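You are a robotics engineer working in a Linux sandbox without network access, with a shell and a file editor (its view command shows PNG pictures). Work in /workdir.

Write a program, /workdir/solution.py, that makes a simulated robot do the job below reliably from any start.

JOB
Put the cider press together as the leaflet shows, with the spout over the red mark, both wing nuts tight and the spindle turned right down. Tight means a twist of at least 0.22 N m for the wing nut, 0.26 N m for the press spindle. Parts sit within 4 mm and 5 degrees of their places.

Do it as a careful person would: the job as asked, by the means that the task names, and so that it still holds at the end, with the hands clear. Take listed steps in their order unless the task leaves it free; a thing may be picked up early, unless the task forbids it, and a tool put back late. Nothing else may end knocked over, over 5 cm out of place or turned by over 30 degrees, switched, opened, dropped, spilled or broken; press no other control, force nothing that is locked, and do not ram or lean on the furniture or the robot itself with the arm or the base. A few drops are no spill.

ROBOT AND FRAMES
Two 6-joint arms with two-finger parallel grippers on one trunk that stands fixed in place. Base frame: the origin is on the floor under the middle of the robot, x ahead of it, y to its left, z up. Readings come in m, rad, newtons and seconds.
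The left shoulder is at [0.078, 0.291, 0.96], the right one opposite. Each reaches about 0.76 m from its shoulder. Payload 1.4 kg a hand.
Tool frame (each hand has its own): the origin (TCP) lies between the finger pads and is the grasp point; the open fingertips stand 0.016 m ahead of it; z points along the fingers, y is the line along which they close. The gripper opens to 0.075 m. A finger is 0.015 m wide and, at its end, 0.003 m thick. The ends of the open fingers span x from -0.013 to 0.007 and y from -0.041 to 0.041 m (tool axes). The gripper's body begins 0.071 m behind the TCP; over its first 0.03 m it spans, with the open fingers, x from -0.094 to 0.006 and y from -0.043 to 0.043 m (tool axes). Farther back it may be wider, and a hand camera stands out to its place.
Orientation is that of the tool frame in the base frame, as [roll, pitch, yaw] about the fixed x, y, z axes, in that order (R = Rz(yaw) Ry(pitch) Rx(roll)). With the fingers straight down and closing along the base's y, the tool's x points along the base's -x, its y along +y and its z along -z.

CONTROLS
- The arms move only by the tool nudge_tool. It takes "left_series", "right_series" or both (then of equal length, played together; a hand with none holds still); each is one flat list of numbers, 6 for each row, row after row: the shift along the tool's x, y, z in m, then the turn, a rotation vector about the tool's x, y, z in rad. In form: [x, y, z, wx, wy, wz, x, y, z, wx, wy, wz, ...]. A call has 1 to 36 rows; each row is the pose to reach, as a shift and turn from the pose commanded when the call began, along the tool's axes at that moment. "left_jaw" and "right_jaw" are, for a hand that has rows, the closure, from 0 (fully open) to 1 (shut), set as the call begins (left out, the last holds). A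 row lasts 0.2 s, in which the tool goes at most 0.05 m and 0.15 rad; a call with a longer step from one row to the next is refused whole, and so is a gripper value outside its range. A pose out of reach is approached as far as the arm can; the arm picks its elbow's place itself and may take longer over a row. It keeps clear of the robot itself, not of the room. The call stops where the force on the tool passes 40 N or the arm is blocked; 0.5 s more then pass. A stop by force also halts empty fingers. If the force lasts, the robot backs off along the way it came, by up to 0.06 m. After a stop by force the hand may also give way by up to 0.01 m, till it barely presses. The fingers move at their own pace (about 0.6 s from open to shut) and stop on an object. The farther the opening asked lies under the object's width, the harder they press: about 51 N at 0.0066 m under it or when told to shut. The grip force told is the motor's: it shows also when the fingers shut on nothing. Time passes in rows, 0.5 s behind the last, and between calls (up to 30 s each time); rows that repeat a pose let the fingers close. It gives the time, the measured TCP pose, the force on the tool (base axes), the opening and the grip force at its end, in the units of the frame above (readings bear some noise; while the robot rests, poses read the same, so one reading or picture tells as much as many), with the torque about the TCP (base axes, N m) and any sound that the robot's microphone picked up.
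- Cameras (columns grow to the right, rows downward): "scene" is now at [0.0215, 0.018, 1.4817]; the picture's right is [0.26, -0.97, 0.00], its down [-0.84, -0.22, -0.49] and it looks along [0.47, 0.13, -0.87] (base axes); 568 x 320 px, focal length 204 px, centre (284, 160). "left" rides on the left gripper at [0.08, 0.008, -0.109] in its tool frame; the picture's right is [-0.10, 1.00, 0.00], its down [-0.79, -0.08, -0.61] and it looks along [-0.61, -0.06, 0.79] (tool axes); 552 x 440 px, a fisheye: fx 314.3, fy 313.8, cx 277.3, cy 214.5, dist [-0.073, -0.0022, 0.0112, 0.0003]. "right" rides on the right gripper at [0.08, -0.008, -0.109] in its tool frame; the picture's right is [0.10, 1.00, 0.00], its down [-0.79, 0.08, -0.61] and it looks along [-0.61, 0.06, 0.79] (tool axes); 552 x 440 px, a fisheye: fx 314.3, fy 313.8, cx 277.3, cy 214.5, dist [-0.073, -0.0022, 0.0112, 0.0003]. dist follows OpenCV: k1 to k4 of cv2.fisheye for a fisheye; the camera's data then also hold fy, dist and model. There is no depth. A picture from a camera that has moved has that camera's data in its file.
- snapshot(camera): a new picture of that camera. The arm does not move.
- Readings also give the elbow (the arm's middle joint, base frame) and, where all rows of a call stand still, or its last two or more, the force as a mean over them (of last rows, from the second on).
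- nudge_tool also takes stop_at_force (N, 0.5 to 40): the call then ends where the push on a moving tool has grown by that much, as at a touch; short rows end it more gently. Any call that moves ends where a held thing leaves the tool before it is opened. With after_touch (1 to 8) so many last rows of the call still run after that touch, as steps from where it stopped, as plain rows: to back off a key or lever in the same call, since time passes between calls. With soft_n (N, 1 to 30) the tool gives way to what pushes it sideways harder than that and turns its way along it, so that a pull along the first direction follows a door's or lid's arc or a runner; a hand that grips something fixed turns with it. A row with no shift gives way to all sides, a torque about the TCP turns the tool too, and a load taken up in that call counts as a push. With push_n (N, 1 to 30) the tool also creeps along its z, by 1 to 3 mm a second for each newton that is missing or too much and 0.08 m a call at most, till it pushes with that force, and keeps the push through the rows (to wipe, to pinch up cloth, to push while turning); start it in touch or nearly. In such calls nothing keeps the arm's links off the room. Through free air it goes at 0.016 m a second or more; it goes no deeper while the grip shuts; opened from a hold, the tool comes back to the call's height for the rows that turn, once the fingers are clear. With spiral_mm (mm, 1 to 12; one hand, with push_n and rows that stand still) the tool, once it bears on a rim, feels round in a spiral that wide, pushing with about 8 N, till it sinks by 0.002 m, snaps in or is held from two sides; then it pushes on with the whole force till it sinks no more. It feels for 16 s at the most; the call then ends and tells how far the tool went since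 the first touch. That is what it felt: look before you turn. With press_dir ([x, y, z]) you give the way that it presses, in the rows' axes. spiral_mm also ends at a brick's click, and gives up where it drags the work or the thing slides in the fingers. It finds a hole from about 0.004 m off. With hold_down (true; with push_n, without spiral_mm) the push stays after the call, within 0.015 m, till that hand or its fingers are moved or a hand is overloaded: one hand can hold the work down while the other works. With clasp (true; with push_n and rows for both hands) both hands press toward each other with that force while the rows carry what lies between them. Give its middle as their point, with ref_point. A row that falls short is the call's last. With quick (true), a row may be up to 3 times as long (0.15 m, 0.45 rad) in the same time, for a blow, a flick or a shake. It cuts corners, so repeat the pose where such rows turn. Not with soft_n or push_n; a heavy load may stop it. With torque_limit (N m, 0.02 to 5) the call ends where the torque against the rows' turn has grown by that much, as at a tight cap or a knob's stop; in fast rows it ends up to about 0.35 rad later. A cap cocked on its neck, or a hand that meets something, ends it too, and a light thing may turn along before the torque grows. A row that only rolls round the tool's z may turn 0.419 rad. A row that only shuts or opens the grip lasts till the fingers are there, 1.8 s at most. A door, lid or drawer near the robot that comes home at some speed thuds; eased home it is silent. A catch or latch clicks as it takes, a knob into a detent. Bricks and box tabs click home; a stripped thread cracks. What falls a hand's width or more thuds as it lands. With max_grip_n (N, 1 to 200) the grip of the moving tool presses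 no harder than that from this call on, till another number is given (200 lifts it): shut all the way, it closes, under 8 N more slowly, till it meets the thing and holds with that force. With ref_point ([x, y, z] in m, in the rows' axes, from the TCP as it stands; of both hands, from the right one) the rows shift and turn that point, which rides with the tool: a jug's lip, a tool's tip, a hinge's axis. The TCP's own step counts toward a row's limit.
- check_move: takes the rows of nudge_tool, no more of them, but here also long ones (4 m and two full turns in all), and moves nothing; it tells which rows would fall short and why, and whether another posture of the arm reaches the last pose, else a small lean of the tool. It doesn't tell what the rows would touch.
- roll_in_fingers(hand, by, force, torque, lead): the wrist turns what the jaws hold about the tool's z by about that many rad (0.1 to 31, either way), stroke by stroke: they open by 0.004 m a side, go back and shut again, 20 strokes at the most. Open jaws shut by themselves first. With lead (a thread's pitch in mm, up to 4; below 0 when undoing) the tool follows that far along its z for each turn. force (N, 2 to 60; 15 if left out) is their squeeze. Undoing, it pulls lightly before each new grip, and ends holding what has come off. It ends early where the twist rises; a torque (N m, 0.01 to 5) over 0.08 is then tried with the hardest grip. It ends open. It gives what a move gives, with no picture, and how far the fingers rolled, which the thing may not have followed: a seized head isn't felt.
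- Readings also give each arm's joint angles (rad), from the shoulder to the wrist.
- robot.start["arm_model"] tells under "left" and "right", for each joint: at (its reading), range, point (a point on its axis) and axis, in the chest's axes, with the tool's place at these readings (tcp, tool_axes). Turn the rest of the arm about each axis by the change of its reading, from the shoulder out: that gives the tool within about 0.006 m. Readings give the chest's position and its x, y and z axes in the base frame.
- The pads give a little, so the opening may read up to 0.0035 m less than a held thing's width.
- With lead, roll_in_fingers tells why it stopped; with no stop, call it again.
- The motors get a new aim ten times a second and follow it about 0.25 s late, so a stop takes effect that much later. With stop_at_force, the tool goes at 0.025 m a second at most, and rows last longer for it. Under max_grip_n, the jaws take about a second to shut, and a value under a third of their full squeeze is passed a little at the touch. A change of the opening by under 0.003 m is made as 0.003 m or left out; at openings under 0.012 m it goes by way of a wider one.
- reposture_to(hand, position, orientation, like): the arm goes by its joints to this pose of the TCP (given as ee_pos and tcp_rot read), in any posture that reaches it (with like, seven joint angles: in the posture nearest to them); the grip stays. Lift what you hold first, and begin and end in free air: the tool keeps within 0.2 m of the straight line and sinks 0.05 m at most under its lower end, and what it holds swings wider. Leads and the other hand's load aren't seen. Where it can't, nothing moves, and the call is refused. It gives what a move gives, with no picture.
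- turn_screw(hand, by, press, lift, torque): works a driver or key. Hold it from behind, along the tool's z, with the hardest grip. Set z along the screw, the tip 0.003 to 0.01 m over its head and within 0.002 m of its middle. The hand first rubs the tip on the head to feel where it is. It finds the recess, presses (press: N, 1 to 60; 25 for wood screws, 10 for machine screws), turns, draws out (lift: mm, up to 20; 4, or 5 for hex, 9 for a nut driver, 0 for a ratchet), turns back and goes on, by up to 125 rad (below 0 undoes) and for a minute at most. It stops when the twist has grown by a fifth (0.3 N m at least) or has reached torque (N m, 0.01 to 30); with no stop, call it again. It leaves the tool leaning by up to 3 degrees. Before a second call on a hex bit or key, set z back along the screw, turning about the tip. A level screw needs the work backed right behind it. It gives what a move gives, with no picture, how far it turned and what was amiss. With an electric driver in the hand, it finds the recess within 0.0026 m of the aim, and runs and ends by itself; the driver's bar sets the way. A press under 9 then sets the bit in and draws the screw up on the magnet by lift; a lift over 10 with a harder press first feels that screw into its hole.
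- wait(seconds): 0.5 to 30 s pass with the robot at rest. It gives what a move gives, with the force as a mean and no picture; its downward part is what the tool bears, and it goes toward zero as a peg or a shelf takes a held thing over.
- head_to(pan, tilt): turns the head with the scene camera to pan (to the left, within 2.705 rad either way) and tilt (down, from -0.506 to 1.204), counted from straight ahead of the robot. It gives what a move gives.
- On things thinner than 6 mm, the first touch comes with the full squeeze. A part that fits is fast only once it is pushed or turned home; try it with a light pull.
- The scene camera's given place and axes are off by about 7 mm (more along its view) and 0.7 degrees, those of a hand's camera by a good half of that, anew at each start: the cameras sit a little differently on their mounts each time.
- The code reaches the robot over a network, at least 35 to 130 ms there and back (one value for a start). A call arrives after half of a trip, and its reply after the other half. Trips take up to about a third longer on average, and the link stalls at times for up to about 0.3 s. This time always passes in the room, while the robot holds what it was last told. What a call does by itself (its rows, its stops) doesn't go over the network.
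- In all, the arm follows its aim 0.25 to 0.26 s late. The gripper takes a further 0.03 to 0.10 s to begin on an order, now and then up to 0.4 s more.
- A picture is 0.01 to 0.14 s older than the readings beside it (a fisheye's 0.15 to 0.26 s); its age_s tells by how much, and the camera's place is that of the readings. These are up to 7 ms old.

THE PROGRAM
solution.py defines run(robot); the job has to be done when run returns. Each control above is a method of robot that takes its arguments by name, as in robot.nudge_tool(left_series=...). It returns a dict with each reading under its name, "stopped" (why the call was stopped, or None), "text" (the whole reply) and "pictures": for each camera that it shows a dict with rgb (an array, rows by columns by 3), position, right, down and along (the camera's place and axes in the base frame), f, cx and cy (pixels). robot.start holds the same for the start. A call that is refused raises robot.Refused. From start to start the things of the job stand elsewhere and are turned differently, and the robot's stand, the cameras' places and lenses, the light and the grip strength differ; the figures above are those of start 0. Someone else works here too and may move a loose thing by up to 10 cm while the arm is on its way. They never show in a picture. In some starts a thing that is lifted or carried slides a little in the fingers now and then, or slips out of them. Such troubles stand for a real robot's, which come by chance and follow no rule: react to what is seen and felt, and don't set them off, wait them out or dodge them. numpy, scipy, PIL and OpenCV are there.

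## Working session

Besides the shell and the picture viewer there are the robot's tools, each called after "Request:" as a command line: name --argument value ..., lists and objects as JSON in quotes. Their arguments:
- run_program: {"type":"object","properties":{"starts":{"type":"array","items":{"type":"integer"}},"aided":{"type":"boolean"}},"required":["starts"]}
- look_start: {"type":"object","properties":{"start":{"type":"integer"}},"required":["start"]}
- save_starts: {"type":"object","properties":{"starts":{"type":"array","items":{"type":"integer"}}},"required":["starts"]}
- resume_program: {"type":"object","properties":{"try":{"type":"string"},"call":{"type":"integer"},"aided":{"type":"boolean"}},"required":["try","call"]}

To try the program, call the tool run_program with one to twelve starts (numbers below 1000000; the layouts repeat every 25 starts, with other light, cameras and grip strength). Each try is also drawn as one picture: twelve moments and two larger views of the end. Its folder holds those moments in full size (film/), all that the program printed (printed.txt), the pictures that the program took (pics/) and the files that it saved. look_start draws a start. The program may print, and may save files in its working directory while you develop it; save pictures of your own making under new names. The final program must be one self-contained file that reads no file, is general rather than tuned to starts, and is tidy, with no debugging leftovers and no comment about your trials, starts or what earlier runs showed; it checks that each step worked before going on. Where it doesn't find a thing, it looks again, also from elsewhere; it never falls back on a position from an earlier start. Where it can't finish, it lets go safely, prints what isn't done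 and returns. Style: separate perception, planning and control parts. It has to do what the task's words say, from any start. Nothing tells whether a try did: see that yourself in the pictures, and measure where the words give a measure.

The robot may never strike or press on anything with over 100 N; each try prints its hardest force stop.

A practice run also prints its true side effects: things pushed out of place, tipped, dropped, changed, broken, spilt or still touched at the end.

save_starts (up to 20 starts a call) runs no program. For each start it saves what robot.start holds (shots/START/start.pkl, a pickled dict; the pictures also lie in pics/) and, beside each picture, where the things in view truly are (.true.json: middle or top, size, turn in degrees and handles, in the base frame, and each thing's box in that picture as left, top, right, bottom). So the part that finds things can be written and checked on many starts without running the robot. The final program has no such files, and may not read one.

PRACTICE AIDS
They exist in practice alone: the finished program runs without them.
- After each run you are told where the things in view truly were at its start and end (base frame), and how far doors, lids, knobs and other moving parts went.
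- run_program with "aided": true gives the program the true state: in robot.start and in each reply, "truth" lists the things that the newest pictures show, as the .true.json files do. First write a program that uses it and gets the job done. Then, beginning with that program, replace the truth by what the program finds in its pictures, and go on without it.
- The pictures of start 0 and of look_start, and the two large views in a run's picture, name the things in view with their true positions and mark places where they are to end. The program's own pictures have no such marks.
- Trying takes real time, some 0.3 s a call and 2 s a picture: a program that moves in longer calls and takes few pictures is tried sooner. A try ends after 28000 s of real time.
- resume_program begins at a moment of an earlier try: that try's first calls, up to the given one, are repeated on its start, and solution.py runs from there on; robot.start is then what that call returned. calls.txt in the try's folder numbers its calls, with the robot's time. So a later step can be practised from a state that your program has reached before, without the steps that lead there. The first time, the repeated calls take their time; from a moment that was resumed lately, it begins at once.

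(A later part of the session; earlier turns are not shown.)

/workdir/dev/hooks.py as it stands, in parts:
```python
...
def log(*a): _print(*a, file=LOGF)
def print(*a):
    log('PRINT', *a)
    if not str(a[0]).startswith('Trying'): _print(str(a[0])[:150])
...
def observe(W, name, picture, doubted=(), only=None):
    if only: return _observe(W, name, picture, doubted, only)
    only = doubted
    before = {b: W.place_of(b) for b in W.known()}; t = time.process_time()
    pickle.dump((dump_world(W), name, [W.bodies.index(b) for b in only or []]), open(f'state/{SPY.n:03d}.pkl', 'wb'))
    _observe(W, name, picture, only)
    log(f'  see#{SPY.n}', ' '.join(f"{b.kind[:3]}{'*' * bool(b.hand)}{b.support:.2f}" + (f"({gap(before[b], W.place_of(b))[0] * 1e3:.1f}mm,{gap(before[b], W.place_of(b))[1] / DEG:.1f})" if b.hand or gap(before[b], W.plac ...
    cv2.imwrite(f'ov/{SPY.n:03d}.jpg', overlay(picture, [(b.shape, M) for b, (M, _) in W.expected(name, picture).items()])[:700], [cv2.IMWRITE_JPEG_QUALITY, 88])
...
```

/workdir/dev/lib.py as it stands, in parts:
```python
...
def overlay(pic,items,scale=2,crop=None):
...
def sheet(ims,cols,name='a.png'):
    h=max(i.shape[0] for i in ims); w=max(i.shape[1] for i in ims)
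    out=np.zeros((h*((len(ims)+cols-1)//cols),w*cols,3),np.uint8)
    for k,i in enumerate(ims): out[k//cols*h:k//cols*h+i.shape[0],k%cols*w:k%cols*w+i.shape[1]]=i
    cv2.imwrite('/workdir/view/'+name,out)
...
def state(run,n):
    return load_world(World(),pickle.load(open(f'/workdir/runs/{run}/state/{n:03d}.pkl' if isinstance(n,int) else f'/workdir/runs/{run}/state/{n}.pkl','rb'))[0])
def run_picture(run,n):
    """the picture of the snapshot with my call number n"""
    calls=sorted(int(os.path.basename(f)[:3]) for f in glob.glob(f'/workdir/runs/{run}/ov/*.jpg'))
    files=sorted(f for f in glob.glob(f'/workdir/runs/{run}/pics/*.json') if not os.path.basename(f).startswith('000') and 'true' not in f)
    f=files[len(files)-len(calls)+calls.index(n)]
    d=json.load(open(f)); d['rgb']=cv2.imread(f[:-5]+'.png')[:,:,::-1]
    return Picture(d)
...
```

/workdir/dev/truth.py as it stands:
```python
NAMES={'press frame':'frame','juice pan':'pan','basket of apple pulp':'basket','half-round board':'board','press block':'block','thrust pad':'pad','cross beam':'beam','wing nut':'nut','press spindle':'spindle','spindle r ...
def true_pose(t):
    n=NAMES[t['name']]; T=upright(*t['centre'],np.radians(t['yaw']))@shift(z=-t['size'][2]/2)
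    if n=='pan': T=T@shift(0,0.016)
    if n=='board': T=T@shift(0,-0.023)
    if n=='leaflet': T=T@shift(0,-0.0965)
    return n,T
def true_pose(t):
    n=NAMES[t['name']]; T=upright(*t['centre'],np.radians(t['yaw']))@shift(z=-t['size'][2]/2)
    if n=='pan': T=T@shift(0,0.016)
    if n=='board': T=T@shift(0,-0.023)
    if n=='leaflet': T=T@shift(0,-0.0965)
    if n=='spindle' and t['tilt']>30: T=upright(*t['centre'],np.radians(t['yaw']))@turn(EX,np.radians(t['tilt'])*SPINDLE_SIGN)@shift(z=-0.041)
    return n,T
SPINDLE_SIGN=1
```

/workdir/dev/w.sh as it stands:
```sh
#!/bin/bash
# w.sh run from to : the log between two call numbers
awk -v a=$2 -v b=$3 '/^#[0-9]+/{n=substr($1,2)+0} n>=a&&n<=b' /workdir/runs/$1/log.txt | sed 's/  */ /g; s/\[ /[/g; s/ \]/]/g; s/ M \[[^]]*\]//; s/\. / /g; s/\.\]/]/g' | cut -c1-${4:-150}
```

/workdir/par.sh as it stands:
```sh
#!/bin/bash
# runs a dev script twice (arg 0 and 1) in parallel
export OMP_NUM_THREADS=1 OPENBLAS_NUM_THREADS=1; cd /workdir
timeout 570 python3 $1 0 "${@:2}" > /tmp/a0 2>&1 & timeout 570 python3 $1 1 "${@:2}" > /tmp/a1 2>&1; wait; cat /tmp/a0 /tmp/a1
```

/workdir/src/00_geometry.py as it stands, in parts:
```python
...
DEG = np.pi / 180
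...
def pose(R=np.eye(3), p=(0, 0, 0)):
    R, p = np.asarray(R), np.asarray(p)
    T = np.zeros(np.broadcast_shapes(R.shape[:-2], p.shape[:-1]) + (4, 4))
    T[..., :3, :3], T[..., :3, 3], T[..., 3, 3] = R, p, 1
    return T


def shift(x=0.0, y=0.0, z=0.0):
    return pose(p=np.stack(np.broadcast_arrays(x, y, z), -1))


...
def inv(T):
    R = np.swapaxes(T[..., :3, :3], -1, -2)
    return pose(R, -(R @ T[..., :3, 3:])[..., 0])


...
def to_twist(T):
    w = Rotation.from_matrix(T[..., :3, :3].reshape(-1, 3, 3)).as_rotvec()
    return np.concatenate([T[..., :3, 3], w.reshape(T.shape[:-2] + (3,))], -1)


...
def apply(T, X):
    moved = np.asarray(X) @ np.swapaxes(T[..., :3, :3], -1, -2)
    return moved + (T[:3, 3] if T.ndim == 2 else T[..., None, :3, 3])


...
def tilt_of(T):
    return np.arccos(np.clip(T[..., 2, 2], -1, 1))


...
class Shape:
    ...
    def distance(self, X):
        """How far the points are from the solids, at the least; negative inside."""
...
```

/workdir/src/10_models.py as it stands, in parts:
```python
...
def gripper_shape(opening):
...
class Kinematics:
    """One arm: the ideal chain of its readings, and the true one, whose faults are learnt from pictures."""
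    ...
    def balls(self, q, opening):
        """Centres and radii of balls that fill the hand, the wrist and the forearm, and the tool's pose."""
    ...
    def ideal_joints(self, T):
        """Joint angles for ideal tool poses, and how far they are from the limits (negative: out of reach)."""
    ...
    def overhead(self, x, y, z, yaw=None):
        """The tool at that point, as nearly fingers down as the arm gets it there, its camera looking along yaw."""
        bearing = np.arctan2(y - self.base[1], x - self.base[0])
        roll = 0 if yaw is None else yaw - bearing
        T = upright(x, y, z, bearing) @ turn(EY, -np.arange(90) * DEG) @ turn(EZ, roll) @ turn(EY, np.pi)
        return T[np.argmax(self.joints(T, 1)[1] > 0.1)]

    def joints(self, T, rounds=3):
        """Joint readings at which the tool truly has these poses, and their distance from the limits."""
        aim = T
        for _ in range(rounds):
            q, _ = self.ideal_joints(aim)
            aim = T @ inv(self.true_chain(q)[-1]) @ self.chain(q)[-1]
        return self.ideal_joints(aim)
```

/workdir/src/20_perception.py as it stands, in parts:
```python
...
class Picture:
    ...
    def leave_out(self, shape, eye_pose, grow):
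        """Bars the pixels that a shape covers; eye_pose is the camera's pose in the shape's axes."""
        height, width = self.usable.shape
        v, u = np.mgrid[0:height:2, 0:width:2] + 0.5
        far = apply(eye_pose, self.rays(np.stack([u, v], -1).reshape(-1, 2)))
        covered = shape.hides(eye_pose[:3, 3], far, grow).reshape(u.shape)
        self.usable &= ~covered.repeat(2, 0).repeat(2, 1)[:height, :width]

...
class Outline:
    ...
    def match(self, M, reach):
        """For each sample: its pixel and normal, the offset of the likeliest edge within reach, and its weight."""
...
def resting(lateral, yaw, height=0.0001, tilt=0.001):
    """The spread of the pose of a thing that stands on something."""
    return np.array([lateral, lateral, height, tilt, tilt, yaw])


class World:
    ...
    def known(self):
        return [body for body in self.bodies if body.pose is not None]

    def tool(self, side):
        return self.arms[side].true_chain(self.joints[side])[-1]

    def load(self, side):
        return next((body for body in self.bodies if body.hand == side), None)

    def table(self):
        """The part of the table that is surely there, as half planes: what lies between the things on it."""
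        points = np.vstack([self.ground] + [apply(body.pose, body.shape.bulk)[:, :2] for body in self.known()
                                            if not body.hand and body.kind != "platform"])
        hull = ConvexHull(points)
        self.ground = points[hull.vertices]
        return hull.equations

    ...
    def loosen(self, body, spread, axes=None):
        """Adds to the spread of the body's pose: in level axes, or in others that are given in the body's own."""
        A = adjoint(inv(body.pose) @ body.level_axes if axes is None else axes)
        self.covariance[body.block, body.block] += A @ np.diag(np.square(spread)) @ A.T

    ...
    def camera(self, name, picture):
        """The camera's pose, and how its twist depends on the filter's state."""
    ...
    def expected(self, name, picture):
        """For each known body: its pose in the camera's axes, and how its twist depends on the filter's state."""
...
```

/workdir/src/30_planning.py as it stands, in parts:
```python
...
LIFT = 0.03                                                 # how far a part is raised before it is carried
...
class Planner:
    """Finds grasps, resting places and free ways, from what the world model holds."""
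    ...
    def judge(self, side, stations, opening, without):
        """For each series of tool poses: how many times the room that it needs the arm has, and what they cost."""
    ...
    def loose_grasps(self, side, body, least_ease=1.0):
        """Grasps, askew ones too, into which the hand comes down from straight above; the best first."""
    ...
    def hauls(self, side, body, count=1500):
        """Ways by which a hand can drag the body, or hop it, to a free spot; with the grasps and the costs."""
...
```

View /workdir/view/a.png

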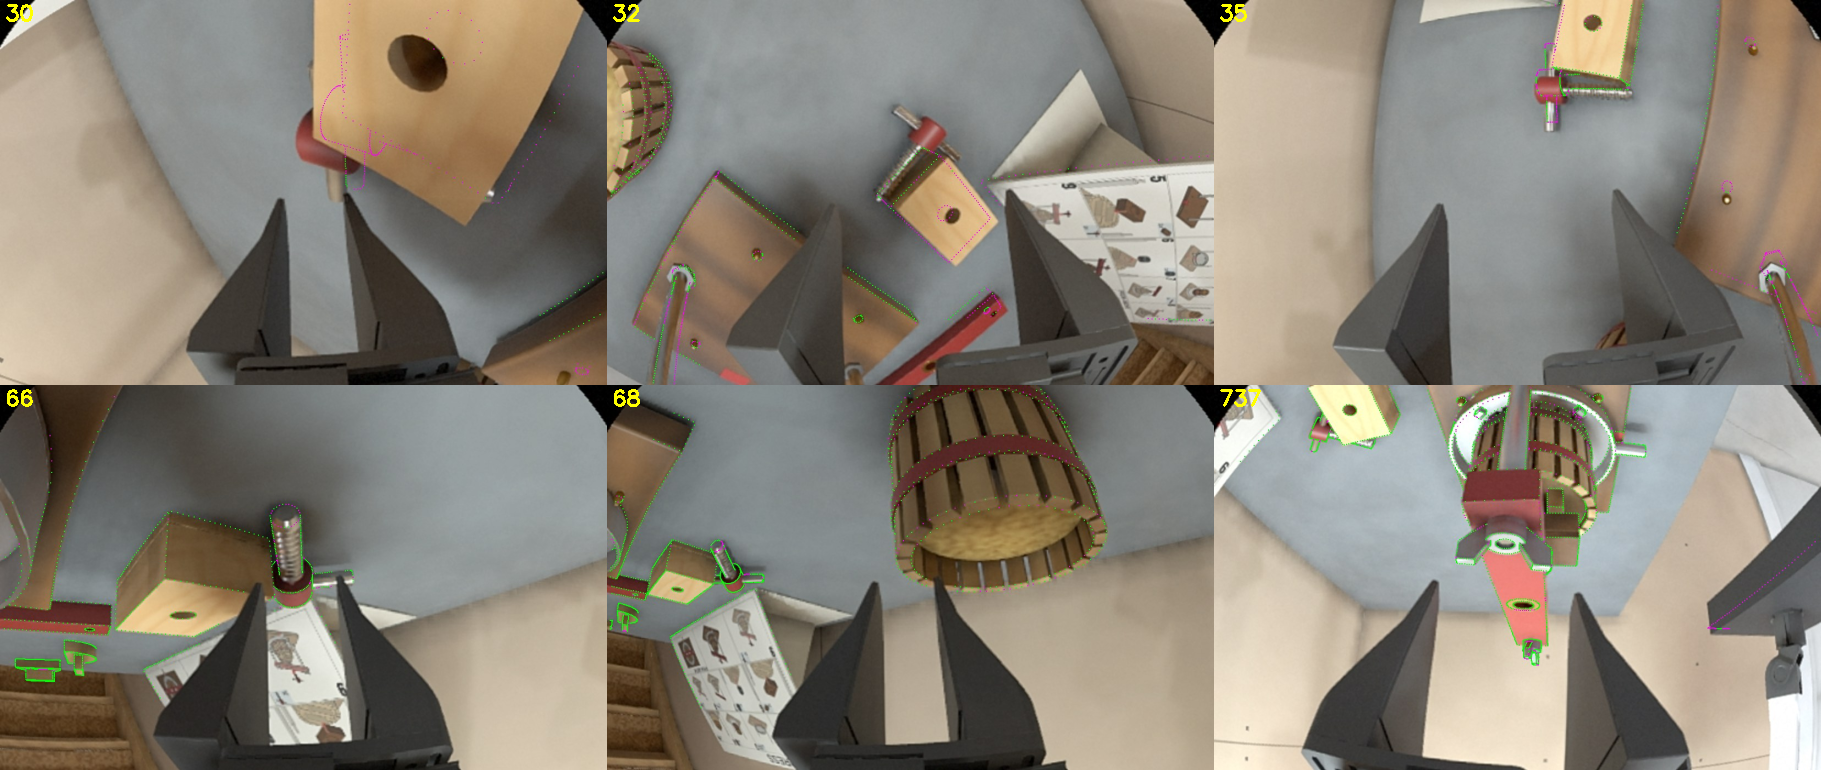

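```bash
cd /workdir && ls runs/022_start111/ runs/022_start111/pics | head -20; cat dev/y1.py; cat dev/lib.py; sed -n 1,342p src/10_models.py | sed -n 150,342p
```

```text
runs/022_start111/:
calls.txt
film
film.png
log.txt
ov
pics
printed.txt
solution.py
state

runs/022_start111/pics:
000_left.json
000_left.png
000_right.json
000_right.png
000_scene.json
000_scene.png
003_left.json
003_left.png
exec(open('/workdir/dev/lib.py').read())
run=sys.argv[1]; kind=sys.argv[2]; idx=int(sys.argv[3]) if len(sys.argv)>3 else 0
calls=sorted(int(os.path.basename(f)[:3]) for f in glob.glob(f'/workdir/runs/{run}/ov/*.jpg'))
import re
log=open(f'/workdir/runs/{run}/log.txt').read()
times={int(a):int(b) for a,b in re.findall(r'^#(\d+) (\d+)s',log,re.M)}
out=[]; last=None
for n in calls:
    try: w,name,_=pickle.load(open(f'/workdir/runs/{run}/state/{n:03d}.pkl','rb'))
    except Exception: continue
    W=load_world(World(),w); b=W.all(kind)[idx]
    if not b.fitted or name=='scene' or b.hand: continue
    if last and n-last<12 and n>260: continue
    last=n
    p=run_picture(run,n); p.leave_out(gripper_shape(W.openings[name]),W.mounts[name],0.0015)
    W.observe(name,p); W.loosen(b,resting(0.0015,0.06)); W.observe(name,p,only=[b])
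    if b.support and b.support>0.5:
        T=inv(W['frame'].pose)@b.pose; out.append(f"{n}({times.get(n-1,times.get(n-2))}s):{wrap(yaw_of(T),np.pi)/DEG:.1f}")
print(run,' '.join(out))
"""dev helpers: loads the production sources into this namespace"""
import glob,pickle,json,time,sys,os
for _f in sorted(glob.glob('/workdir/src/[0-9]*.py')): exec(compile(open(_f).read(),_f,'exec'))
exec(open('/workdir/dev/truth.py').read())
np.set_printoptions(precision=3,suppress=True,linewidth=170)
def overlay(pic,items,scale=2,crop=None):
    im=np.clip(255*(pic.rgb[:,:,::-1]/255.)**0.75,0,255).astype(np.uint8)
    im=cv2.resize(im,None,fx=scale,fy=scale,interpolation=cv2.INTER_CUBIC)
    for i,(shape,M) in enumerate(items):
        o=Outline(pic,shape,M,items[:i]+items[i+1:])
        if not len(o): continue
        px,n,off,w=o.match(M,1.5)
        for p,ww in zip((px+0.5)*scale-0.5,w):
            u,v=int(round(p[0])),int(round(p[1]))
            im[max(v-1,0):v+1,max(u-1,0):u+1]=(0,255,0) if ww>0.3 else (255,0,255)
    if crop is not None: im=im[int(crop[1]*scale):int(crop[3]*scale),int(crop[0]*scale):int(crop[2]*scale)]
    return im
def sheet(ims,cols,name='a.png'):
    h=max(i.shape[0] for i in ims); w=max(i.shape[1] for i in ims)
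    out=np.zeros((h*((len(ims)+cols-1)//cols),w*cols,3),np.uint8)
    for k,i in enumerate(ims): out[k//cols*h:k//cols*h+i.shape[0],k%cols*w:k%cols*w+i.shape[1]]=i
    cv2.imwrite('/workdir/view/'+name,out)
def read_tool(d,side): return pose(Rotation.from_euler('xyz',d[side+'_tcp_rot']).as_matrix(),d[side+'_ee_pos'])
def start_data(s): return pickle.load(open(f'/workdir/shots/{s%25}/start.pkl','rb'))
def start_truth(s):
    T={}
    for f in glob.glob(f'/workdir/shots/{s%25}/pics/*.true.json'):
        for t in json.load(open(f))['things']: T[t['name'],tuple(t['centre'])]=t
    return list(T.values())
def layout_world(f):
    W=World()
    for t in pickle.load(open(f,'rb')):
        n,T=true_pose(t); b=[b for b in W.all(n) if b.pose is None][0]; W.put(b,T,resting(0.001,0.01))
    for s,a in W.arms.items():
        T=shift(0.22,0.5*a.sign,1.06)@turn(EZ,0.9*a.sign)@turn(EY,np.pi-0.2); W.arm_moved(s,a.ideal_joints(T)[0],OPEN)
    return W
def load_world(W, d):
    for s, a in W.arms.items(): a.faults = d['faults'][s]
    W.mounts, W.joints, W.openings, W.head_fault, W.covariance = d['mounts'], d['joints'], d['openings'], d['head'], np.pad(d['cov'], (0, len(W.covariance) - len(d['cov'])))
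    for b, v in zip(W.bodies, d['bodies']): vars(b).update(v)
    return W
def state(run,n):
    return load_world(World(),pickle.load(open(f'/workdir/runs/{run}/state/{n:03d}.pkl' if isinstance(n,int) else f'/workdir/runs/{run}/state/{n}.pkl','rb'))[0])
def run_picture(run,n):
    """the picture of the snapshot with my call number n"""
    calls=sorted(int(os.path.basename(f)[:3]) for f in glob.glob(f'/workdir/runs/{run}/ov/*.jpg'))
    files=sorted(f for f in glob.glob(f'/workdir/runs/{run}/pics/*.json') if not os.path.basename(f).startswith('000') and 'true' not in f)
    f=files[len(files)-len(calls)+calls.index(n)]
    d=json.load(open(f)); d['rgb']=cv2.imread(f[:-5]+'.png')[:,:,::-1]
    return Picture(d)
def top_view(W,title='',s=650):
    im=np.full((int(0.85*s),int(1.15*s),3),255,np.uint8)
    def px(X): return np.stack([(0.65-X[...,1])*s,(0.9-X[...,0])*s],-1)
    for b in W.known():
        for p in px(apply(W.place_of(b),b.shape.samples[:,0])): cv2.circle(im,(int(p[0]),int(p[1])),0,(0,0,200) if b.kind=='spindle' else (0,0,0))
    for a in W.arms.values():
        c=px(a.base).astype(int); cv2.circle(im,tuple(c),4,(200,0,0),-1)
        for r in (0.4,0.6): cv2.circle(im,tuple(c),int(r*s),(220,200,200),1)
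    cv2.line(im,(0,int(0.74*s)),(2000,int(0.74*s)),(0,150,0)); cv2.putText(im,title,(5,20),0,0.7,(0,0,255),2)
    return im
def truth_files(): return {int(f.split('start')[1].split('/')[0])%25:f for f in sorted(glob.glob('/workdir/runs/*/truth.pkl'))}
    platform=platform_shape).items()}
ORDER = ("pan", "basket", "board", "block", "pad", "beam", "nut", "spindle")      # as in the leaflet
STACK, VESSELS = ORDER[:5], ORDER[:2]

# The colours that a part shows at some of its points.
PAINT = dict(
    frame=[("red", [(x, -0.08, BASE_TOP) for x in (-0.008, 0, 0.008)]),
           ("wood", [(x, y, BASE_TOP) for x in (-0.1, 0.1) for y in (-0.06, -0.04, 0.04, 0.06)])],
    pan=[("grey", [(x, y, PAN_FLOOR) for x in (-0.03, 0.03) for y in (-0.03, 0.03)])],
    basket=[("wood", [(x, y, PULP) for x in (-0.02, 0.02) for y in (-0.02, 0.02)])],
    board=[("wood", [(x, y, 0.01) for x in (-0.02, 0, 0.02) for y in (0.01, 0.03)])],
    block=[("wood", [(x, y, 0.011) for x in (-0.012, 0.012) for y in (-0.025, 0, 0.025)])],
    pad=[("grey", [(x, y, 0.011) for x in (-0.006, 0.006) for y in (-0.006, 0.006)])],
    beam=[("red", [(x, 0, 0.009) for x in (-0.08, -0.06, -0.04, 0.04, 0.06, 0.08)])],
    nut=[("grey", [(-0.015, 0, 0.014), (-0.007, 0, 0.006), (0, 0, 0.005), (0.007, 0, 0.006), (0.015, 0, 0.014)])],
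    spindle=[("red", [(x, y, BAR_Z) for x in (-0.004, 0.004) for y in (-0.004, 0.004)])],
    rest=[("wood", [(x, y, 0.025) for x in (-0.03, 0.03) for y in (-0.015, 0.015)])],
    leaflet=[("grey", [(x, 0.154 * t, 0.265 * t) for x in np.linspace(-0.2, 0.2, 9) for t in (0.1, 0.5, 0.9)])])

# The share of its edges that a picture shows of a part that is clearly there.
CLEARLY = dict(frame=0.52, pan=0.42, basket=0.48, board=0.57, block=0.62, pad=0.58, beam=0.6, nut=0.42, spindle=0.42,
               rest=0.62, leaflet=0.6)

# How a part may come to lie on the table, other than upright.
TIPPED = dict(spindle=[84 * DEG], nut=[90 * DEG, 122.5 * DEG], pad=[90 * DEG])


def lies_of(kind):
    """The poses in which a part can lie on the plane z = 0, with its middle over the origin; the upright one first."""
    shape = SHAPES[kind]
    return np.array([shift(*-apply(T, shape.middle)[:2], -min(apply(T, shape.samples[:, 0])[:, 2].min(), 0)) @ T
                     for T in turn(EX, np.array([0] + TIPPED.get(kind, [])))])


def round_pinches(count, radius, z, width):
    axes = [np.array([np.cos(a), np.sin(a), 0]) for a in np.arange(count) * (2 if radius else 1) * np.pi / count]
    return [(radius * axis + z * EZ, axis, width, 0) for axis in axes]


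# Where a part can be pinched: the point, the line along which the fingers close, the width, and a penalty.
# A LOOSE pinch doesn't hold the part true enough to fit it, and a WEAK one only serves to drag it.
LOOSE, WEAK = 2.0, 5.0
PINCHES = dict(
    pan=round_pinches(24, PAN_RIM, 0.016, 0.003),
    basket=round_pinches(20, BASKET_RIM, 0.082, 0.007),
    board=[((x, RIB_Y, 0.024), EY, 0.012, 15 * abs(x)) for x in (-0.018, -0.009, 0, 0.009, 0.018)]
    + [((0, RIB_Y, 0.026), EX, 0.056, 0.5)],
    block=[((0, y, 0.012), EX, 0.044, 15 * abs(y)) for y in (-0.02, -0.01, 0, 0.01, 0.02)]
    + [((0, y, 0.014), EX, 0.044, LOOSE) for y in (-0.028, 0.028)],
    pad=round_pinches(12, 0, 0.016, 0.03),
    beam=[((x, 0, 0.009), EY, 0.032, 20 * abs(x) if abs(x) < 0.05 else WEAK) for x in np.arange(-7, 8) * 0.015],
    nut=[((0, 0, 0.0055), rotation(a * EZ) @ EY, 0.018, abs(a)) for a in np.arange(-2, 3) * 0.25]
    + [((0, 0, 0.015), EX, 0.04, 0.2)],
    spindle=[((0, 0, SPINDLE_TOP - 0.009), EY, 0.026, 0)]
    + [((0, 0, z), rotation(a * EZ) @ EX, 0.014, 0.6 - 8 * z if z > 0.02 else WEAK)
       for z in (0.008, 0.018, 0.028, 0.038, 0.048) for a in np.arange(-3, 4) * 0.2]
    + [((x, 0, BAR_Z), rotation(a * EX) @ EZ, 0.009, LOOSE) for x in (-0.028, 0.028) for a in np.arange(-3, 4) * 0.2])

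# How a screw is turned: the pitch, the height over the table at which it is home, and the pinches across its axis,
# each with the fingers' yaw, the height of their lowest corner, how far above that they bear, and the width.
Thread = namedtuple("Thread", "pitch home twists")
THREADS = dict(
    nut=Thread(0.00125, SHOULDER + BEAM_TOP, [(np.pi / 2, 0.009, 0.0065, 0.04)]
               + [(yaw, 0.0035, 0.0045, 0.018) for yaw in np.arange(-2, 3) * 0.17]),
    spindle=Thread(0.005, 0.172, [(yaw, 0.071, 0.006, 0.026) for yaw in np.arange(-3, 4) * 0.17]))

OPEN = 0.075
PAD_CORNERS = np.array([(-0.0314, 0, -0.018), (-0.0139, 0, 0.008), (-0.0052, 0, 0.016), (0.0053, 0, 0.016), (0.0053, 0, -0.018)])


def finger_outline(side, eye):
    """The open fingers as the hand's camera sees them."""
    S = Shape(0.0015)
    inner = list(PAD_CORNERS[:4]) + [(0.0053, 0.0027, 0.016)]
    for finger, thickness in ((-1, (0.0066, 0.0128, 0.0215, 0.0252)), (1, (0.007, 0.0133, 0.022, 0.0268))):
        outer = [(0.0032, y, z) for y, z in zip(thickness, (0, -0.02, -0.04, -0.052))]
        points = (np.array(inner + outer) + OPEN / 2 * EY) * [1, finger if side == "right" else -finger, 1]
            S.line(a, b, unit(eye - a))
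    return S.finish()


def gripper_shape(opening):
    S = Shape(0.01)
    waist = [(-0.02, 0, 0), (0.0055, 0, 0), (0.004, 0.007, 0), (-0.02, 0.005, 0)]
    tip = [(x, y, 0.016) for x in (-0.0052, 0.0053) for y in (0, 0.003)] + [(-0.0139, 0, 0.008)]
    root = [(-0.07, 0, -0.065), (0.006, 0, -0.065), (0.004, 0.023, -0.04), (0.004, 0.029, -0.065), (-0.07, 0.027, -0.065)]
    for s, points in itertools.product((-1, 1), (waist + tip, waist + root)):
        S.hull((np.array(points) + opening / 2 * EY) * [1, s, 1], edges=False)
    S.box(0.1, 0.13, -0.2, -0.055, shift(-0.044), edges=False)
    return S


def hand_balls():
    """Balls that fill the shut hand: x, y, z in the tool's axes, radius, and the share of the opening that adds to y."""
    finger = [(0.0138, 0.0022, (-0.004, 0.003)), (0.007, 0.003, (-0.011, -0.004, 0.003)),
              (-0.003, 0.004, (-0.018, -0.008, 0.002)), (-0.014, 0.006, (-0.024, -0.012, 0)),
              (-0.028, 0.009, (-0.032, -0.017, -0.003)), (-0.044, 0.012, (-0.047, -0.026, -0.006)),
              (-0.058, 0.014, (-0.064, -0.036, -0.008)), (-0.072, 0.016, (-0.088, -0.05, -0.008))]
    balls = [(x, s * r, z, r, s / 2) for z, r, xs in finger for x in xs for s in (-1, 1)]
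    balls += [(x, y, -0.092, 0.02, 0) for x in (-0.08, -0.044, -0.008) for y in (-0.032, 0, 0.032)]
    balls += [(-0.083, 0, -0.108, 0.024, 0), (-0.044, 0, -0.125, 0.035, 0), (-0.044, 0, -0.166, 0.04, 0)]
    balls += [(x, 0, -0.128, 0.014, 0) for x in (0.005, 0.03, 0.055)] + [(0.088, 0, -0.12, 0.025, 0)]
    return np.array(balls)


HAND_BALLS = hand_balls()


class Kinematics:
    """One arm: the ideal chain of its readings, and the true one, whose faults are learnt from pictures."""

    LOW = np.array([-2.583, -1.536, 0.035, -1.536, 0.035, -2.059])
    HIGH = np.array([3.019, 2.059, 3.054, 1.536, 3.107, 2.059])
    MASSES = ((1, 1.47, (0, 0, 0.13)), (2, 0.98, (-0.05, 0, 0.12)), (3, 0.47, (0, 0, 0.055)),
              (4, 0.4, (0, 0, 0)), (5, 0.6, (0.01, 0, 0.07)))
    # joint offsets, joint sag per N m, place of the base, place of the tool, and the slack in the joints
    FAULT_SPREAD = np.r_[0.015, 0.02, 0.025, 0.035, 0.035, 0.045, 0, 0.002, 0.003, 0.01, 0.015, 0.01,
                         [0.004] * 3, 0.012, 0.02, 0.005, [0.0012] * 3, [0.005] * 3,
                         0.002, 0.0015, 0.002, 0.003, 0.0035, 0.004]
    SLACK = slice(24, 30)

    def __init__(self, side):
        self.sign = 1 if side == "left" else -1
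        self.base = np.array([0.06, 0.3 * self.sign, 0.96])
        self.axes = np.array([-self.sign * EZ, EY, EY, EY, -self.sign * EX, -self.sign * EZ])
        self.faults = np.zeros(len(self.FAULT_SPREAD))

    def chain(self, q):
        """The six links' frames and the tool's."""
        angles = np.asarray(q) - [0, 0, 0, 0, np.pi / 2, 0]
        steps = (self.base, (0.02, 0, 0), (0, 0, 0.264), (-0.06, 0, 0.245), (0, 0, 0.0739), (0, 0, 0))
        frames = [np.eye(4)]
        for i, step in enumerate(steps):
            frames.append(frames[-1] @ pose(rotation(angles[..., i, None] * self.axes[i]), step))
        return frames[1:] + [frames[-1] @ shift(0.044, 0, 0.1663)]

    def gravity(self, q):
        frames = self.chain(q)
        weights = [(k, -9.81 * mass * EZ, (frames[k] @ np.r_[centre, 1])[..., :3]) for k, mass, centre in self.MASSES]
        return np.stack([(frames[j][..., :3, :3] @ self.axes[j] * sum(
            np.cross(centre - frames[j][..., :3, 3], force) for k, force, centre in weights if k >= j)).sum(-1)
            for j in range(6)], -1)

    def true_chain(self, q, faults=None):
        f = self.faults if faults is None else faults
        stand = pose(p=self.base) @ from_twist(f[..., 12:18]) @ pose(p=-self.base)
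        frames = self.chain(q + f[..., :6] + f[..., 6:12] * self.gravity(q) + f[..., self.SLACK])
        return [stand @ F for F in frames[:-1]] + [stand @ frames[-1] @ from_twist(f[..., 18:24])]

    def balls(self, q, opening):
        """Centres and radii of balls that fill the hand, the wrist and the forearm, and the tool's pose."""
        frames = self.true_chain(q)
        hand = HAND_BALLS[:, :3] + np.multiply.outer(np.multiply.outer(opening, HAND_BALLS[:, 4]), EY)
        wrist = [(0, 0, 0), (-0.05, 0, 0.03), (-0.062, 0, 0.074)]
        forearm = [(-0.06, 0, z) for z in (0.02, 0.08, 0.14, 0.2)]
        centres = [apply(frames[6], hand), apply(frames[3], wrist), apply(frames[2], forearm)]
        return np.concatenate(centres, -2), np.r_[HAND_BALLS[:, 3], [0.045] * 7], frames[6]

    def ideal_joints(self, T):
        """Joint angles for ideal tool poses, and how far they are from the limits (negative: out of reach)."""
        x, z = T[..., :3, 0], T[..., :3, 2]
        wrist = T[..., :3, 3] - 0.044 * x - 0.1663 * z - self.base
        bearing = np.arctan2(wrist[..., 1], wrist[..., 0])
        out = np.stack([np.cos(bearing), np.sin(bearing), 0 * bearing], -1)
        pitch = wrap(np.arctan2((z * out).sum(-1), z[..., 2]) - 2.6) + 2.6
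        ahead = out * np.cos(pitch)[..., None] - EZ * np.sin(pitch)[..., None]
        u = norm(wrist[..., :2]) - 0.02 - 0.0739 * np.sin(pitch)
        w = wrist[..., 2] - 0.0739 * np.cos(pitch)
        upper, fore = 0.264, np.hypot(0.245, 0.06)
        stretch = (u * u + w * w - upper ** 2 - fore ** 2) / (2 * upper * fore)
        bend = np.arccos(np.clip(stretch, -1, 1))
        shoulder = np.arctan2(u, w) - np.arctan2(fore * np.sin(bend), upper + fore * np.cos(bend))
        elbow = bend + np.arctan2(0.06, 0.245)
        q = np.stack([-self.sign * bearing, shoulder, elbow, pitch - shoulder - elbow,
                      np.arccos(np.clip(-self.sign * (z * np.cross(EZ, out)).sum(-1), -1, 1)),
                      -self.sign * np.arctan2((np.cross(ahead, x) * z).sum(-1), (ahead * x).sum(-1))], -1)
        return q, np.minimum(np.minimum(q - self.LOW, self.HIGH - q).min(-1), 3 * (0.99 - stretch))

    def overhead(self, x, y, z, yaw=None):
        """The tool at that point, as nearly fingers down as the arm gets it there, its camera looking along yaw."""
        bearing = np.arctan2(y - self.base[1], x - self.base[0])
        roll = 0 if yaw is None else yaw - bearing
        T = upright(x, y, z, bearing) @ turn(EY, -np.arange(90) * DEG) @ turn(EZ, roll) @ turn(EY, np.pi)
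        return T[np.argmax(self.joints(T, 1)[1] > 0.1)]

    def joints(self, T, rounds=3):
        """Joint readings at which the tool truly has these poses, and their distance from the limits."""
        aim = T
        for _ in range(rounds):
            q, _ = self.ideal_joints(aim)
            aim = T @ inv(self.true_chain(q)[-1]) @ self.chain(q)[-1]
        return self.ideal_joints(aim)
```

```bash
cd /workdir && cat > dev/t1.py <<'EOF'
exec(open('/workdir/dev/lib.py').read())
run='022_start111'
W=state(run,30); p=run_picture(run,30); p.leave_out(gripper_shape(W.openings['left']),W.mounts['left'],0.0015)
P=Planner(W); arm=W.arms['left']; q=W.joints['left']
print('q',q,'tool',W.tool('left')[:3,3],'faults',arm.faults)
c,r,t=arm.balls(q,0.025); d=W['frame'].shape.distance(apply(inv(W['frame'].pose),c))-r
i=np.argsort(d)[:4]; print('to frame',d[i],i,len(d),c[i])
C0,slope=W.camera('left',p); print('cam sd',np.sqrt(np.diag(slope@W.covariance@slope.T)))
s=W.blocks['left']; idx=np.arange(len(W.covariance))[s][18:24]; W.covariance[idx,idx]+=np.array([0.006]*3+[0.03]*3)**2
W.observe('left',p,only=[W['rest']]); W.observe('left',p)
print({b.kind:b.support for b in W.known() if b.support}); C1=W.camera('left',p)[0]; print('cam moved',C1[:3,3]-C0[:3,3],to_twist(C1@inv(C0))[3:]/DEG)
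sheet([overlay(p,[(b.shape,M) for b,(M,_) in W.expected('left',p).items()],1.5)],1)
for n in (27,30,32,35,37,39,66,700):
    try:
        V=state(run,n); print(n,V['frame'].pose[:3,3],V['rest'].pose[:3,3],apply(V['spindle'].pose,V['spindle'].shape.middle) if V['spindle'].pose is not None else None)
    except Exception as e: print(n,e)
EOF
python3 dev/t1.py; grep -n "nudge" runs/022_start111/calls.txt | sed -n 12,14p | cut -c1-300
```

```text
q [0.384 1.352 0.568 0.613 2.141 1.954] tool [0.708 0.12  0.797] faults [-0.032  0.026 -0.024  0.087 -0.015 -0.023  0.    -0.003 -0.001 -0.004  0.002  0.001  0.004 -0.006  0.001  0.026  0.018  0.004 -0.001 -0.    -0.     0.001  0.001  0.
 -0.     0.     0.    -0.    -0.    -0.   ]
to frame [0.043 0.048 0.051 0.052] [68 67 45 37] 69 [[0.522 0.127 1.005]
 [0.468 0.146 1.025]
 [0.641 0.101 0.832]
 [0.644 0.132 0.831]]
cam sd [0.002 0.002 0.003 0.007 0.006 0.008]
{'frame': 0.6301386813463721, 'rest': 0.7809268774472758, 'spindle': 0.6324216300491621}
cam moved [-0.006 -0.009 -0.01 ] [0.509 0.774 0.292]
27 [0.491 0.09  0.74 ] [0.677 0.036 0.74 ] [0.688 0.094 0.751]
30 [0.491 0.09  0.74 ] [0.677 0.035 0.74 ] [0.688 0.094 0.751]
32 [0.491 0.09  0.74 ] [0.677 0.035 0.74 ] None
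35 [0.491 0.09  0.74 ] [0.677 0.036 0.74 ] [0.691 0.086 0.751]
37 [0.491 0.09  0.74 ] [0.677 0.036 0.74 ] [0.691 0.086 0.75 ]
39 [0.491 0.09  0.74 ] [0.677 0.036 0.74 ] [0.69  0.086 0.75 ]
66 [0.491 0.09  0.739] [0.678 0.036 0.74 ] [0.69  0.086 0.75 ]
700 [Errno 2] No such file or directory: '/workdir/runs/022_start111/state/700.pkl'
25:25 118.1 s nudge_tool
26:26 122.0 s nudge_tool
28:28 138.5 s nudge_tool
```

View /workdir/view/a.png

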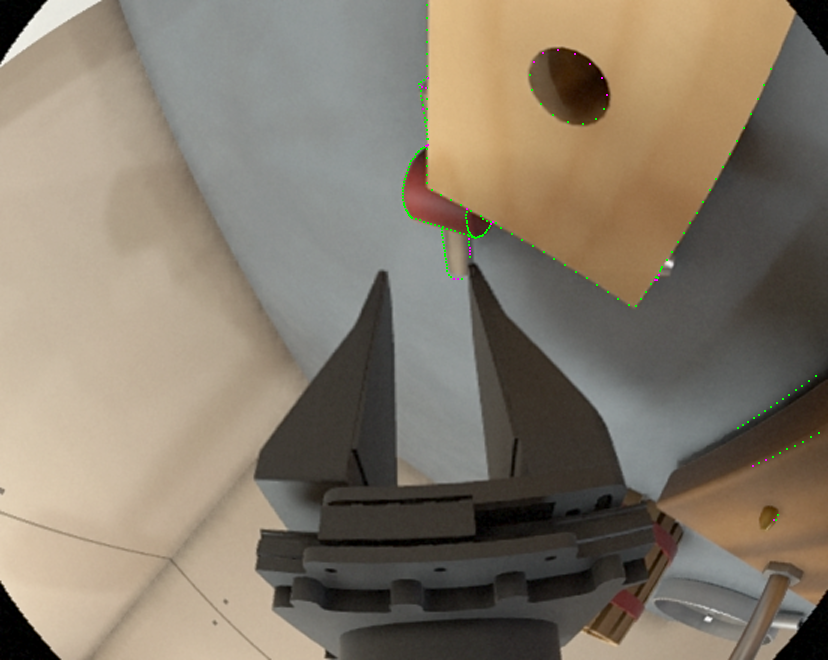

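```bash
cd /workdir && dev/w.sh 022_start111 0 27 | grep "see#" ; cat > dev/t2.py <<'EOF'
import re,glob,numpy as np
for f in sorted(glob.glob('/workdir/runs/02[12]_start*/log.txt')):
    bad=[]
    n=0
    for l in open(f):
        m=re.match(r'  see#(\d+) (.*)',l)
        if not m: continue
        n+=1
        s=[(k,float(v)) for k,h,v in re.findall(r'([a-z]{3})(\*?)(\d\.\d\d)',m[2]) if not h and k in('fra','res','bea','boa','blo','bas','pan','lea')]
        if len(s)>=1 and np.mean([v for k,v in s])<0.5: bad.append(f"{m[1]}:{np.mean([v for k,v in s]):.2f}/{len(s)}")
    print(f.split('/')[3],n,len(bad),' '.join(bad[:14]))
EOF
python3 dev/t2.py; sed -n 272,321p src/20_perception.py
```

```text
 see#11 pla0.90 0.1s
 see#13 fra0.57 lea0.72(2.1mm,0.2) bas0.57(1.1mm,0.0) bea0.70 res0.82(2.6mm,0.2) boa0.72 0.9s
 see#15 fra0.61 pan0.47 bas0.57 bea0.76 boa0.85 blo0.81 0.3s
 see#17 fra0.58 lea0.89 pan0.61 bas0.57 bea0.83 boa0.76 boa0.77 blo0.79 spi0.41 pad0.70 0.5s
 see#20 fra0.68 lea0.85 bas0.59 res0.81(1.2mm,0.4) boa0.79 boa0.79 blo0.86 spi0.43 0.9s
 see#22 fra0.64 lea0.89 pan0.31 bea0.79 res0.86 boa0.81 boa0.82 blo0.77 spi0.48 nut0.59 0.6s
 see#24 fra0.55 lea0.85 bea0.91 boa0.77 boa0.79 pad0.84 nut0.57 0.5s
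 see#27 lea0.95 nut0.59 0.4s
021_start100 150 4 38:0.43/3 42:0.47/3 45:0.46/3 47:0.47/3
021_start101 184 41 116:0.39/5 119:0.41/4 122:0.39/3 151:0.49/5 153:0.49/5 155:0.50/5 195:0.12/1 198:0.36/1 204:0.38/1 246:0.43/5 253:0.46/5 264:0.49/8 267:0.48/8 269:0.48/8
021_start104 142 1 229:0.43/2
021_start106 210 1 347:0.44/3
021_start107 180 1 187:0.45/4
021_start108 156 4 24:0.49/3 255:0.02/1 265:0.27/1 268:0.35/1
021_start112 282 3 657:0.28/1 717:0.48/5 755:0.30/4
021_start114 167 10 104:0.46/5 112:0.47/5 118:0.43/5 124:0.45/5 130:0.48/5 140:0.47/5 148:0.49/4 151:0.19/2 212:0.48/4 287:0.38/3
021_start116 177 5 158:0.46/2 161:0.47/2 165:0.45/2 270:0.26/1 273:0.26/1
021_start120 159 2 190:0.46/3 494:0.46/4
022_start102 161 0 
022_start103 168 2 280:0.45/3 608:0.49/4
022_start105 248 15 13:0.43/6 20:0.34/8 35:0.28/4 39:0.27/4 41:0.28/4 44:0.32/4 46:0.37/4 50:0.40/4 54:0.40/4 57:0.39/4 755:0.43/3 760:0.50/3 765:0.49/3 813:0.48/9
022_start109 171 0 
022_start111 158 12 30:0.38/2 32:0.28/5 35:0.46/2 37:0.45/5 49:0.33/6 53:0.31/6 56:0.34/6 180:0.49/3 234:0.48/6 237:0.45/5 526:0.44/5 538:0.41/2
022_start113 175 1 285:0.35/1
022_start115 490 5 28:0.30/2 34:0.01/1 802:0.44/5 806:0.35/2 948:0.45/1
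022_start117 170 1 95:0.29/6
022_start118 310 16 55:0.43/3 59:0.42/3 63:0.41/3 65:0.39/3 67:0.42/3 69:0.45/3 71:0.43/3 75:0.41/3 77:0.43/3 79:0.42/3 81:0.43/3 85:0.44/3 89:0.44/3 419:0.49/5
022_start119 179 2 653:0.45/4 659:0.48/4
022_start123 218 4 173:0.45/3 275:0.45/1 301:0.48/5 322:0.47/2
    return np.array([lateral, lateral, height, tilt, tilt, yaw])


class World:
    """One Kalman filter over the faults of the arms and of the head camera, and the poses of all things."""

    KINDS = ("frame", "leaflet", "pan", "basket", "beam", "rest", "board", "board", "block", "spindle", "pad", "nut", "nut",
             "platform")
    AGREES = 0.33

    def __init__(self):
        self.arms = {side: Kinematics(side) for side in ("left", "right")}
        self.mounts, self.joints, self.openings = {}, {}, {}
        self.head_fault, self.ground = np.eye(4), np.zeros((0, 2))
        n = len(Kinematics.FAULT_SPREAD)
        self.blocks = {"left": slice(0, n), "right": slice(n, 2 * n), "scene": slice(2 * n, 2 * n + 6)}
        self.bodies = [Body(kind, slice(2 * n + 6 * i, 2 * n + 6 * i + 6)) for i, kind in enumerate(self.KINDS, 1)]
        self.covariance = np.diag(np.r_[Kinematics.FAULT_SPREAD, Kinematics.FAULT_SPREAD, 0.005, 0.005, 0.01,
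                                        [0.01] * 3, np.zeros(6 * len(self.bodies))] ** 2)
        self["platform"].pose, self["platform"].sure = np.eye(4), True

    def all(self, kind):
        return [body for body in self.bodies if body.kind == kind]

    def __getitem__(self, kind):
        return self.all(kind)[0]

    def parts(self):
        return [body for kind in ORDER for body in self.all(kind)]

    def known(self):
        return [body for body in self.bodies if body.pose is not None]

    def tool(self, side):
        return self.arms[side].true_chain(self.joints[side])[-1]

    def load(self, side):
        return next((body for body in self.bodies if body.hand == side), None)

    def table(self):
        """The part of the table that is surely there, as half planes: what lies between the things on it."""
        points = np.vstack([self.ground] + [apply(body.pose, body.shape.bulk)[:, :2] for body in self.known()
                                            if not body.hand and body.kind != "platform"])
        hull = ConvexHull(points)
        self.ground = points[hull.vertices]
        return hull.equations

    def place_of(self, body):
        return self.tool(body.hand) @ body.pose if body.hand else body.pose
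```

```bash
cd /workdir && cat > dev/t3.py <<'EOF'
exec(open('/workdir/dev/lib.py').read())
cases=[('021_start101',[116,151,195,246,264]),('021_start114',[104,130,151,287]),('021_start116',[158,270]),('021_start108',[255,265]),('022_start105',[13,20,35,44,755,813]),('022_start111',[30,180,234,526]),('022_start115',[28,34,802]),('022_start117',[95]),('022_start118',[55,65]),('022_start119',[653]),('022_start123',[173,301])]
def fit(W): return ' '.join(f"{b.kind[:2]}{'*'*bool(b.hand)}{b.support*100:.0f}" for b in W.known() if b.support is not None)
for run,ns in cases[int(sys.argv[1])::2]:
  for n in ns:
    w,name,dd=pickle.load(open(f'/workdir/runs/{run}/state/{n:03d}.pkl','rb')); p=run_picture(run,n)
    out=[]
    for v in range(3):
        W=state(run,n)
        if v==0 and name!='scene': p.leave_out(gripper_shape(W.openings[name]),W.mounts[name],0.0015)
        if v and name!='scene':
            s=W.blocks[name]; W.covariance[s,s]+=np.diag((0.3*Kinematics.FAULT_SPREAD)**2)
        if v==2:
            for b in W.known():
                if not b.hand and b.kind!='platform': W.loosen(b,resting(0.002,0.0015/b.shape.radius))
        W.observe(name,p,[W.bodies[i] for i in dd]); out.append(fit(W))
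    print(run[2],run[-3:],n,name[0],' | '.join(out),flush=True)
EOF
./par.sh dev/t3.py
```

```text
1 101 116 l fr41 pa42 ba17 be20 bo73 nu30 | fr40 pa40 ba15 be90 bo73 nu48 | fr40 pa51 ba38 be90 bo75 nu49
1 101 151 l fr69 pa49 ba27 re89 bo13 bo*67 | fr69 pa50 ba27 re90 bo13 bo*67 | fr69 pa62 ba50 re88 bo72 bo*67
1 101 195 l le12 sp38 pa69 nu42 nu28 | le34 sp41 pa68 nu14 nu49 | le65 sp43 pa69 nu44 nu52
1 101 246 l fr50 pa33 ba50 bo19 bl63 pa*58 | fr52 pa32 ba56 bo23 bl67 pa*58 | fr51 pa51 ba58 bo62 bl82 pa*58
1 101 264 l fr60 pa63 ba41 be72 re81 bo18 bo37 bl17 sp38 pa*75 nu34 | fr60 pa62 ba41 be73 re82 bo18 bo37 bl17 sp36 pa*75 nu34 | fr60 pa66 ba51 be74 re81 bo76 bo86 bl52 sp63 pa*75 nu35
1 116 158 l le17 be75 pa79 nu53 | le16 be75 pa79 nu53 | le96 be75 pa79 nu53
1 116 270 r le26 nu59 nu60 | le48 nu60 nu60 | le97 nu59 nu60
2 105 13 r fr31 le5 pa42 ba55 be58 re64 | fr32 le9 pa42 ba51 be59 re64 | fr30 le72 pa44 ba58 be65 re74
2 105 20 l fr54 le38 pa55 ba42 be19 bo16 bo20 bl30 sp18 pa14 nu13 nu15 | fr45 le25 pa37 ba24 be49 bo12 bo19 bl12 sp10 pa8 nu9 nu20 | fr50 le54 pa52 ba66 be67 re63 bo87 bo76 bl83 sp53 pa76 nu58 nu58
2 105 35 l fr53 pa*56 be24 bo16 bo20 pa28 | fr60 pa*56 be80 bo77 bo80 pa33 | fr59 pa*56 be80 bo86 bo79 pa86
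2 105 44 l fr57 pa*54 be35 bo17 bo21 pa22 | fr62 pa*54 be59 bo14 bo25 pa20 | fr63 pa*54 be80 bo85 bo81 pa82
2 105 755 l fr18 pa16 ba9 sp25 | fr24 pa20 ba12 sp30 | fr25 pa22 ba12 sp30
2 105 813 l fr22 le15 pa5 ba8 be14 re19 bo23 bo14 bl19 sp9 pa29 nu11 | fr29 le20 pa21 ba14 be16 re20 bo7 bo10 bl28 sp18 pa35 nu14 | fr28 le14 pa22 ba14 be17 re22 bo1 bo12 bl28 sp17 pa33 nu16
2 115 28 l pa59 ba1 | pa59 ba1 | pa59 ba4
2 115 34 l pa*60 ba1 | pa*60 ba14 | pa*60 ba21
2 115 802 l fr3 le9 pa14 ba9 re3 sp2 nu2 | fr5 le17 pa13 ba9 re6 sp2 nu2 | fr4 le32 pa25 ba9 re6 sp2 nu0
2 118 55 l fr52 le1 pa*52 re75 sp54 | fr52 le6 pa*52 re73 sp43 | fr52 le96 pa*52 re79 sp66
2 118 65 l fr44 le1 pa*51 re73 sp67 | fr45 le2 pa*51 re73 sp69 | fr45 le91 pa*51 re81 sp69
2 123 173 r le10 re4 bl22 sp6 nu3 nu20 | le13 re7 bl26 sp7 nu12 nu20 | le12 re8 bl26 sp7 nu12 nu20
2 123 301 l fr14 le27 pa14 ba1 be*27 re30 bo0 sp18 nu24 nu23 | fr15 le23 pa12 ba10 be*27 re31 bo11 sp84 nu23 nu29 | fr16 le25 pa10 ba10 be*27 re31 bo12 sp56 nu26 nu29
1 114 104 l fr41 pa50 ba66 be67 bo4 pa51 | fr45 pa56 ba52 be66 bo7 pa79 | fr49 pa66 ba49 be66 bo12 pa93
1 114 130 l fr49 pa45 ba65 be72 bo7 pa80 | fr51 pa50 ba59 be73 bo12 pa87 | fr54 pa62 ba55 be73 bo12 pa96
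1 114 151 l pa8 ba30 | pa22 ba30 | pa23 ba30
1 114 287 l fr41 pa34 ba39 be*73 nu61 | fr60 pa54 ba47 be*73 nu62 | fr60 pa55 ba55 be*73 nu62
1 108 255 r le2 sp42 nu9 nu36 | le2 sp50 nu9 nu52 | le85 sp42 nu9 nu53
1 108 265 r le27 sp43 nu61 | le38 sp47 nu57 | le97 sp53 nu61
2 111 30 l fr45 re30 sp14 | fr49 re50 sp21 | fr51 re80 sp64
2 111 180 r fr45 pa52 ba50 bo*76 | fr47 pa55 ba50 bo*76 | fr46 pa60 ba42 bo*76
2 111 234 r fr46 le39 pa49 ba28 be63 re64 pa69 nu48 nu58 | fr50 le29 pa43 ba29 be59 re72 pa68 nu34 nu47 | fr50 le72 pa46 ba31 be66 re73 pa69 nu49 nu59
2 111 526 r fr36 pa39 ba38 bo58 bl50 nu*60 | fr40 pa49 ba40 bo42 bl58 nu*60 | fr37 pa56 ba41 bo73 bl80 nu*60
2 117 95 l fr34 pa53 ba51 be7 bo4 bo23 sp54 nu28 | fr40 pa54 ba57 be91 bo3 bo84 sp31 nu56 | fr38 pa59 ba60 be90 bo8 bo83 sp53 nu56
2 119 653 r fr77 le15 pa75 re12 sp40 | fr78 le92 pa80 re12 sp41 | fr78 le98 pa80 re27 sp48
```

```bash
cd /workdir && cat > dev/t4.py <<'EOF'
exec(open('/workdir/dev/lib.py').read())
cases=[('022_start102',['survey33','fit2',68,'fit3','fit6']),('022_start111',['survey27','survey37','fit2','fit3','fit6'])][int(sys.argv[1])]
run=cases[0]
for n in cases[1]:
    W=state(run,n); W.table(); P=Planner(W); b=W['spindle']
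    for s,a in W.arms.items(): W.joints[s]=a.ideal_joints(a.overhead(0.22,0.5*a.sign,1.06))[0]
    d=W['rest'].shape.distance(apply(inv(W['rest'].pose)@b.pose,b.shape.samples[:,0])).min()
    out=[]
    for side in W.arms:
        g=P.loose_grasps(side,b,-5)
        if len(g.cost):
            ease,cost=P.judge(side, shift(z=np.array([0, 0.012, LIFT])) @ (b.pose @ g.pose)[:, None], g.opening, [])
            out.append(f"{side[0]} n{len(g.cost)} ease {ease.max():.2f} widths {np.unique(g.width)} ok {(ease>1).sum()} hauls {len(P.hauls(side,b))}")
    print(run[-3:],n,'tilt',round(tilt_of(b.pose)/DEG),'mid',apply(b.pose,b.shape.middle),'to rest',round(d*1e3,1),out,flush=True)
EOF
./par.sh dev/t4.py
```

```text
102 survey33 tilt 85 mid [0.702 0.069 0.75 ] to rest 4.0 ['l n60 ease 0.95 widths [0.014] ok 0 hauls 0']
102 fit2 tilt 84 mid [0.702 0.069 0.751] to rest 3.9 ['l n60 ease 0.64 widths [0.009 0.014] ok 0 hauls 0']
102 68 tilt 84 mid [0.702 0.07  0.751] to rest 2.6 ['l n60 ease 0.64 widths [0.009 0.014] ok 0 hauls 0']
102 fit3 tilt 84 mid [0.702 0.07  0.75 ] to rest 2.6 ['l n60 ease 0.83 widths [0.009 0.014] ok 0 hauls 0']
102 fit6 tilt 84 mid [0.702 0.069 0.75 ] to rest 2.6 ['l n60 ease 0.60 widths [0.009 0.014] ok 0 hauls 0']
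111 survey27 tilt 84 mid [0.688 0.094 0.751] to rest 1.5 ['l n60 ease 1.69 widths [0.009] ok 60 hauls 6']
111 survey37 tilt 85 mid [0.69  0.086 0.75 ] to rest -2.2 ['l n60 ease 0.22 widths [0.009] ok 0 hauls 0']
111 fit2 tilt 85 mid [0.69  0.086 0.75 ] to rest -2.2 ['l n60 ease -0.10 widths [0.009] ok 0 hauls 0']
111 fit3 tilt 86 mid [0.69  0.086 0.75 ] to rest -2.3 ['l n60 ease -0.58 widths [0.009] ok 0 hauls 0']
111 fit6 tilt 86 mid [0.69  0.086 0.749] to rest -2.1 ['l n60 ease -0.88 widths [0.009] ok 0 hauls 0']
```

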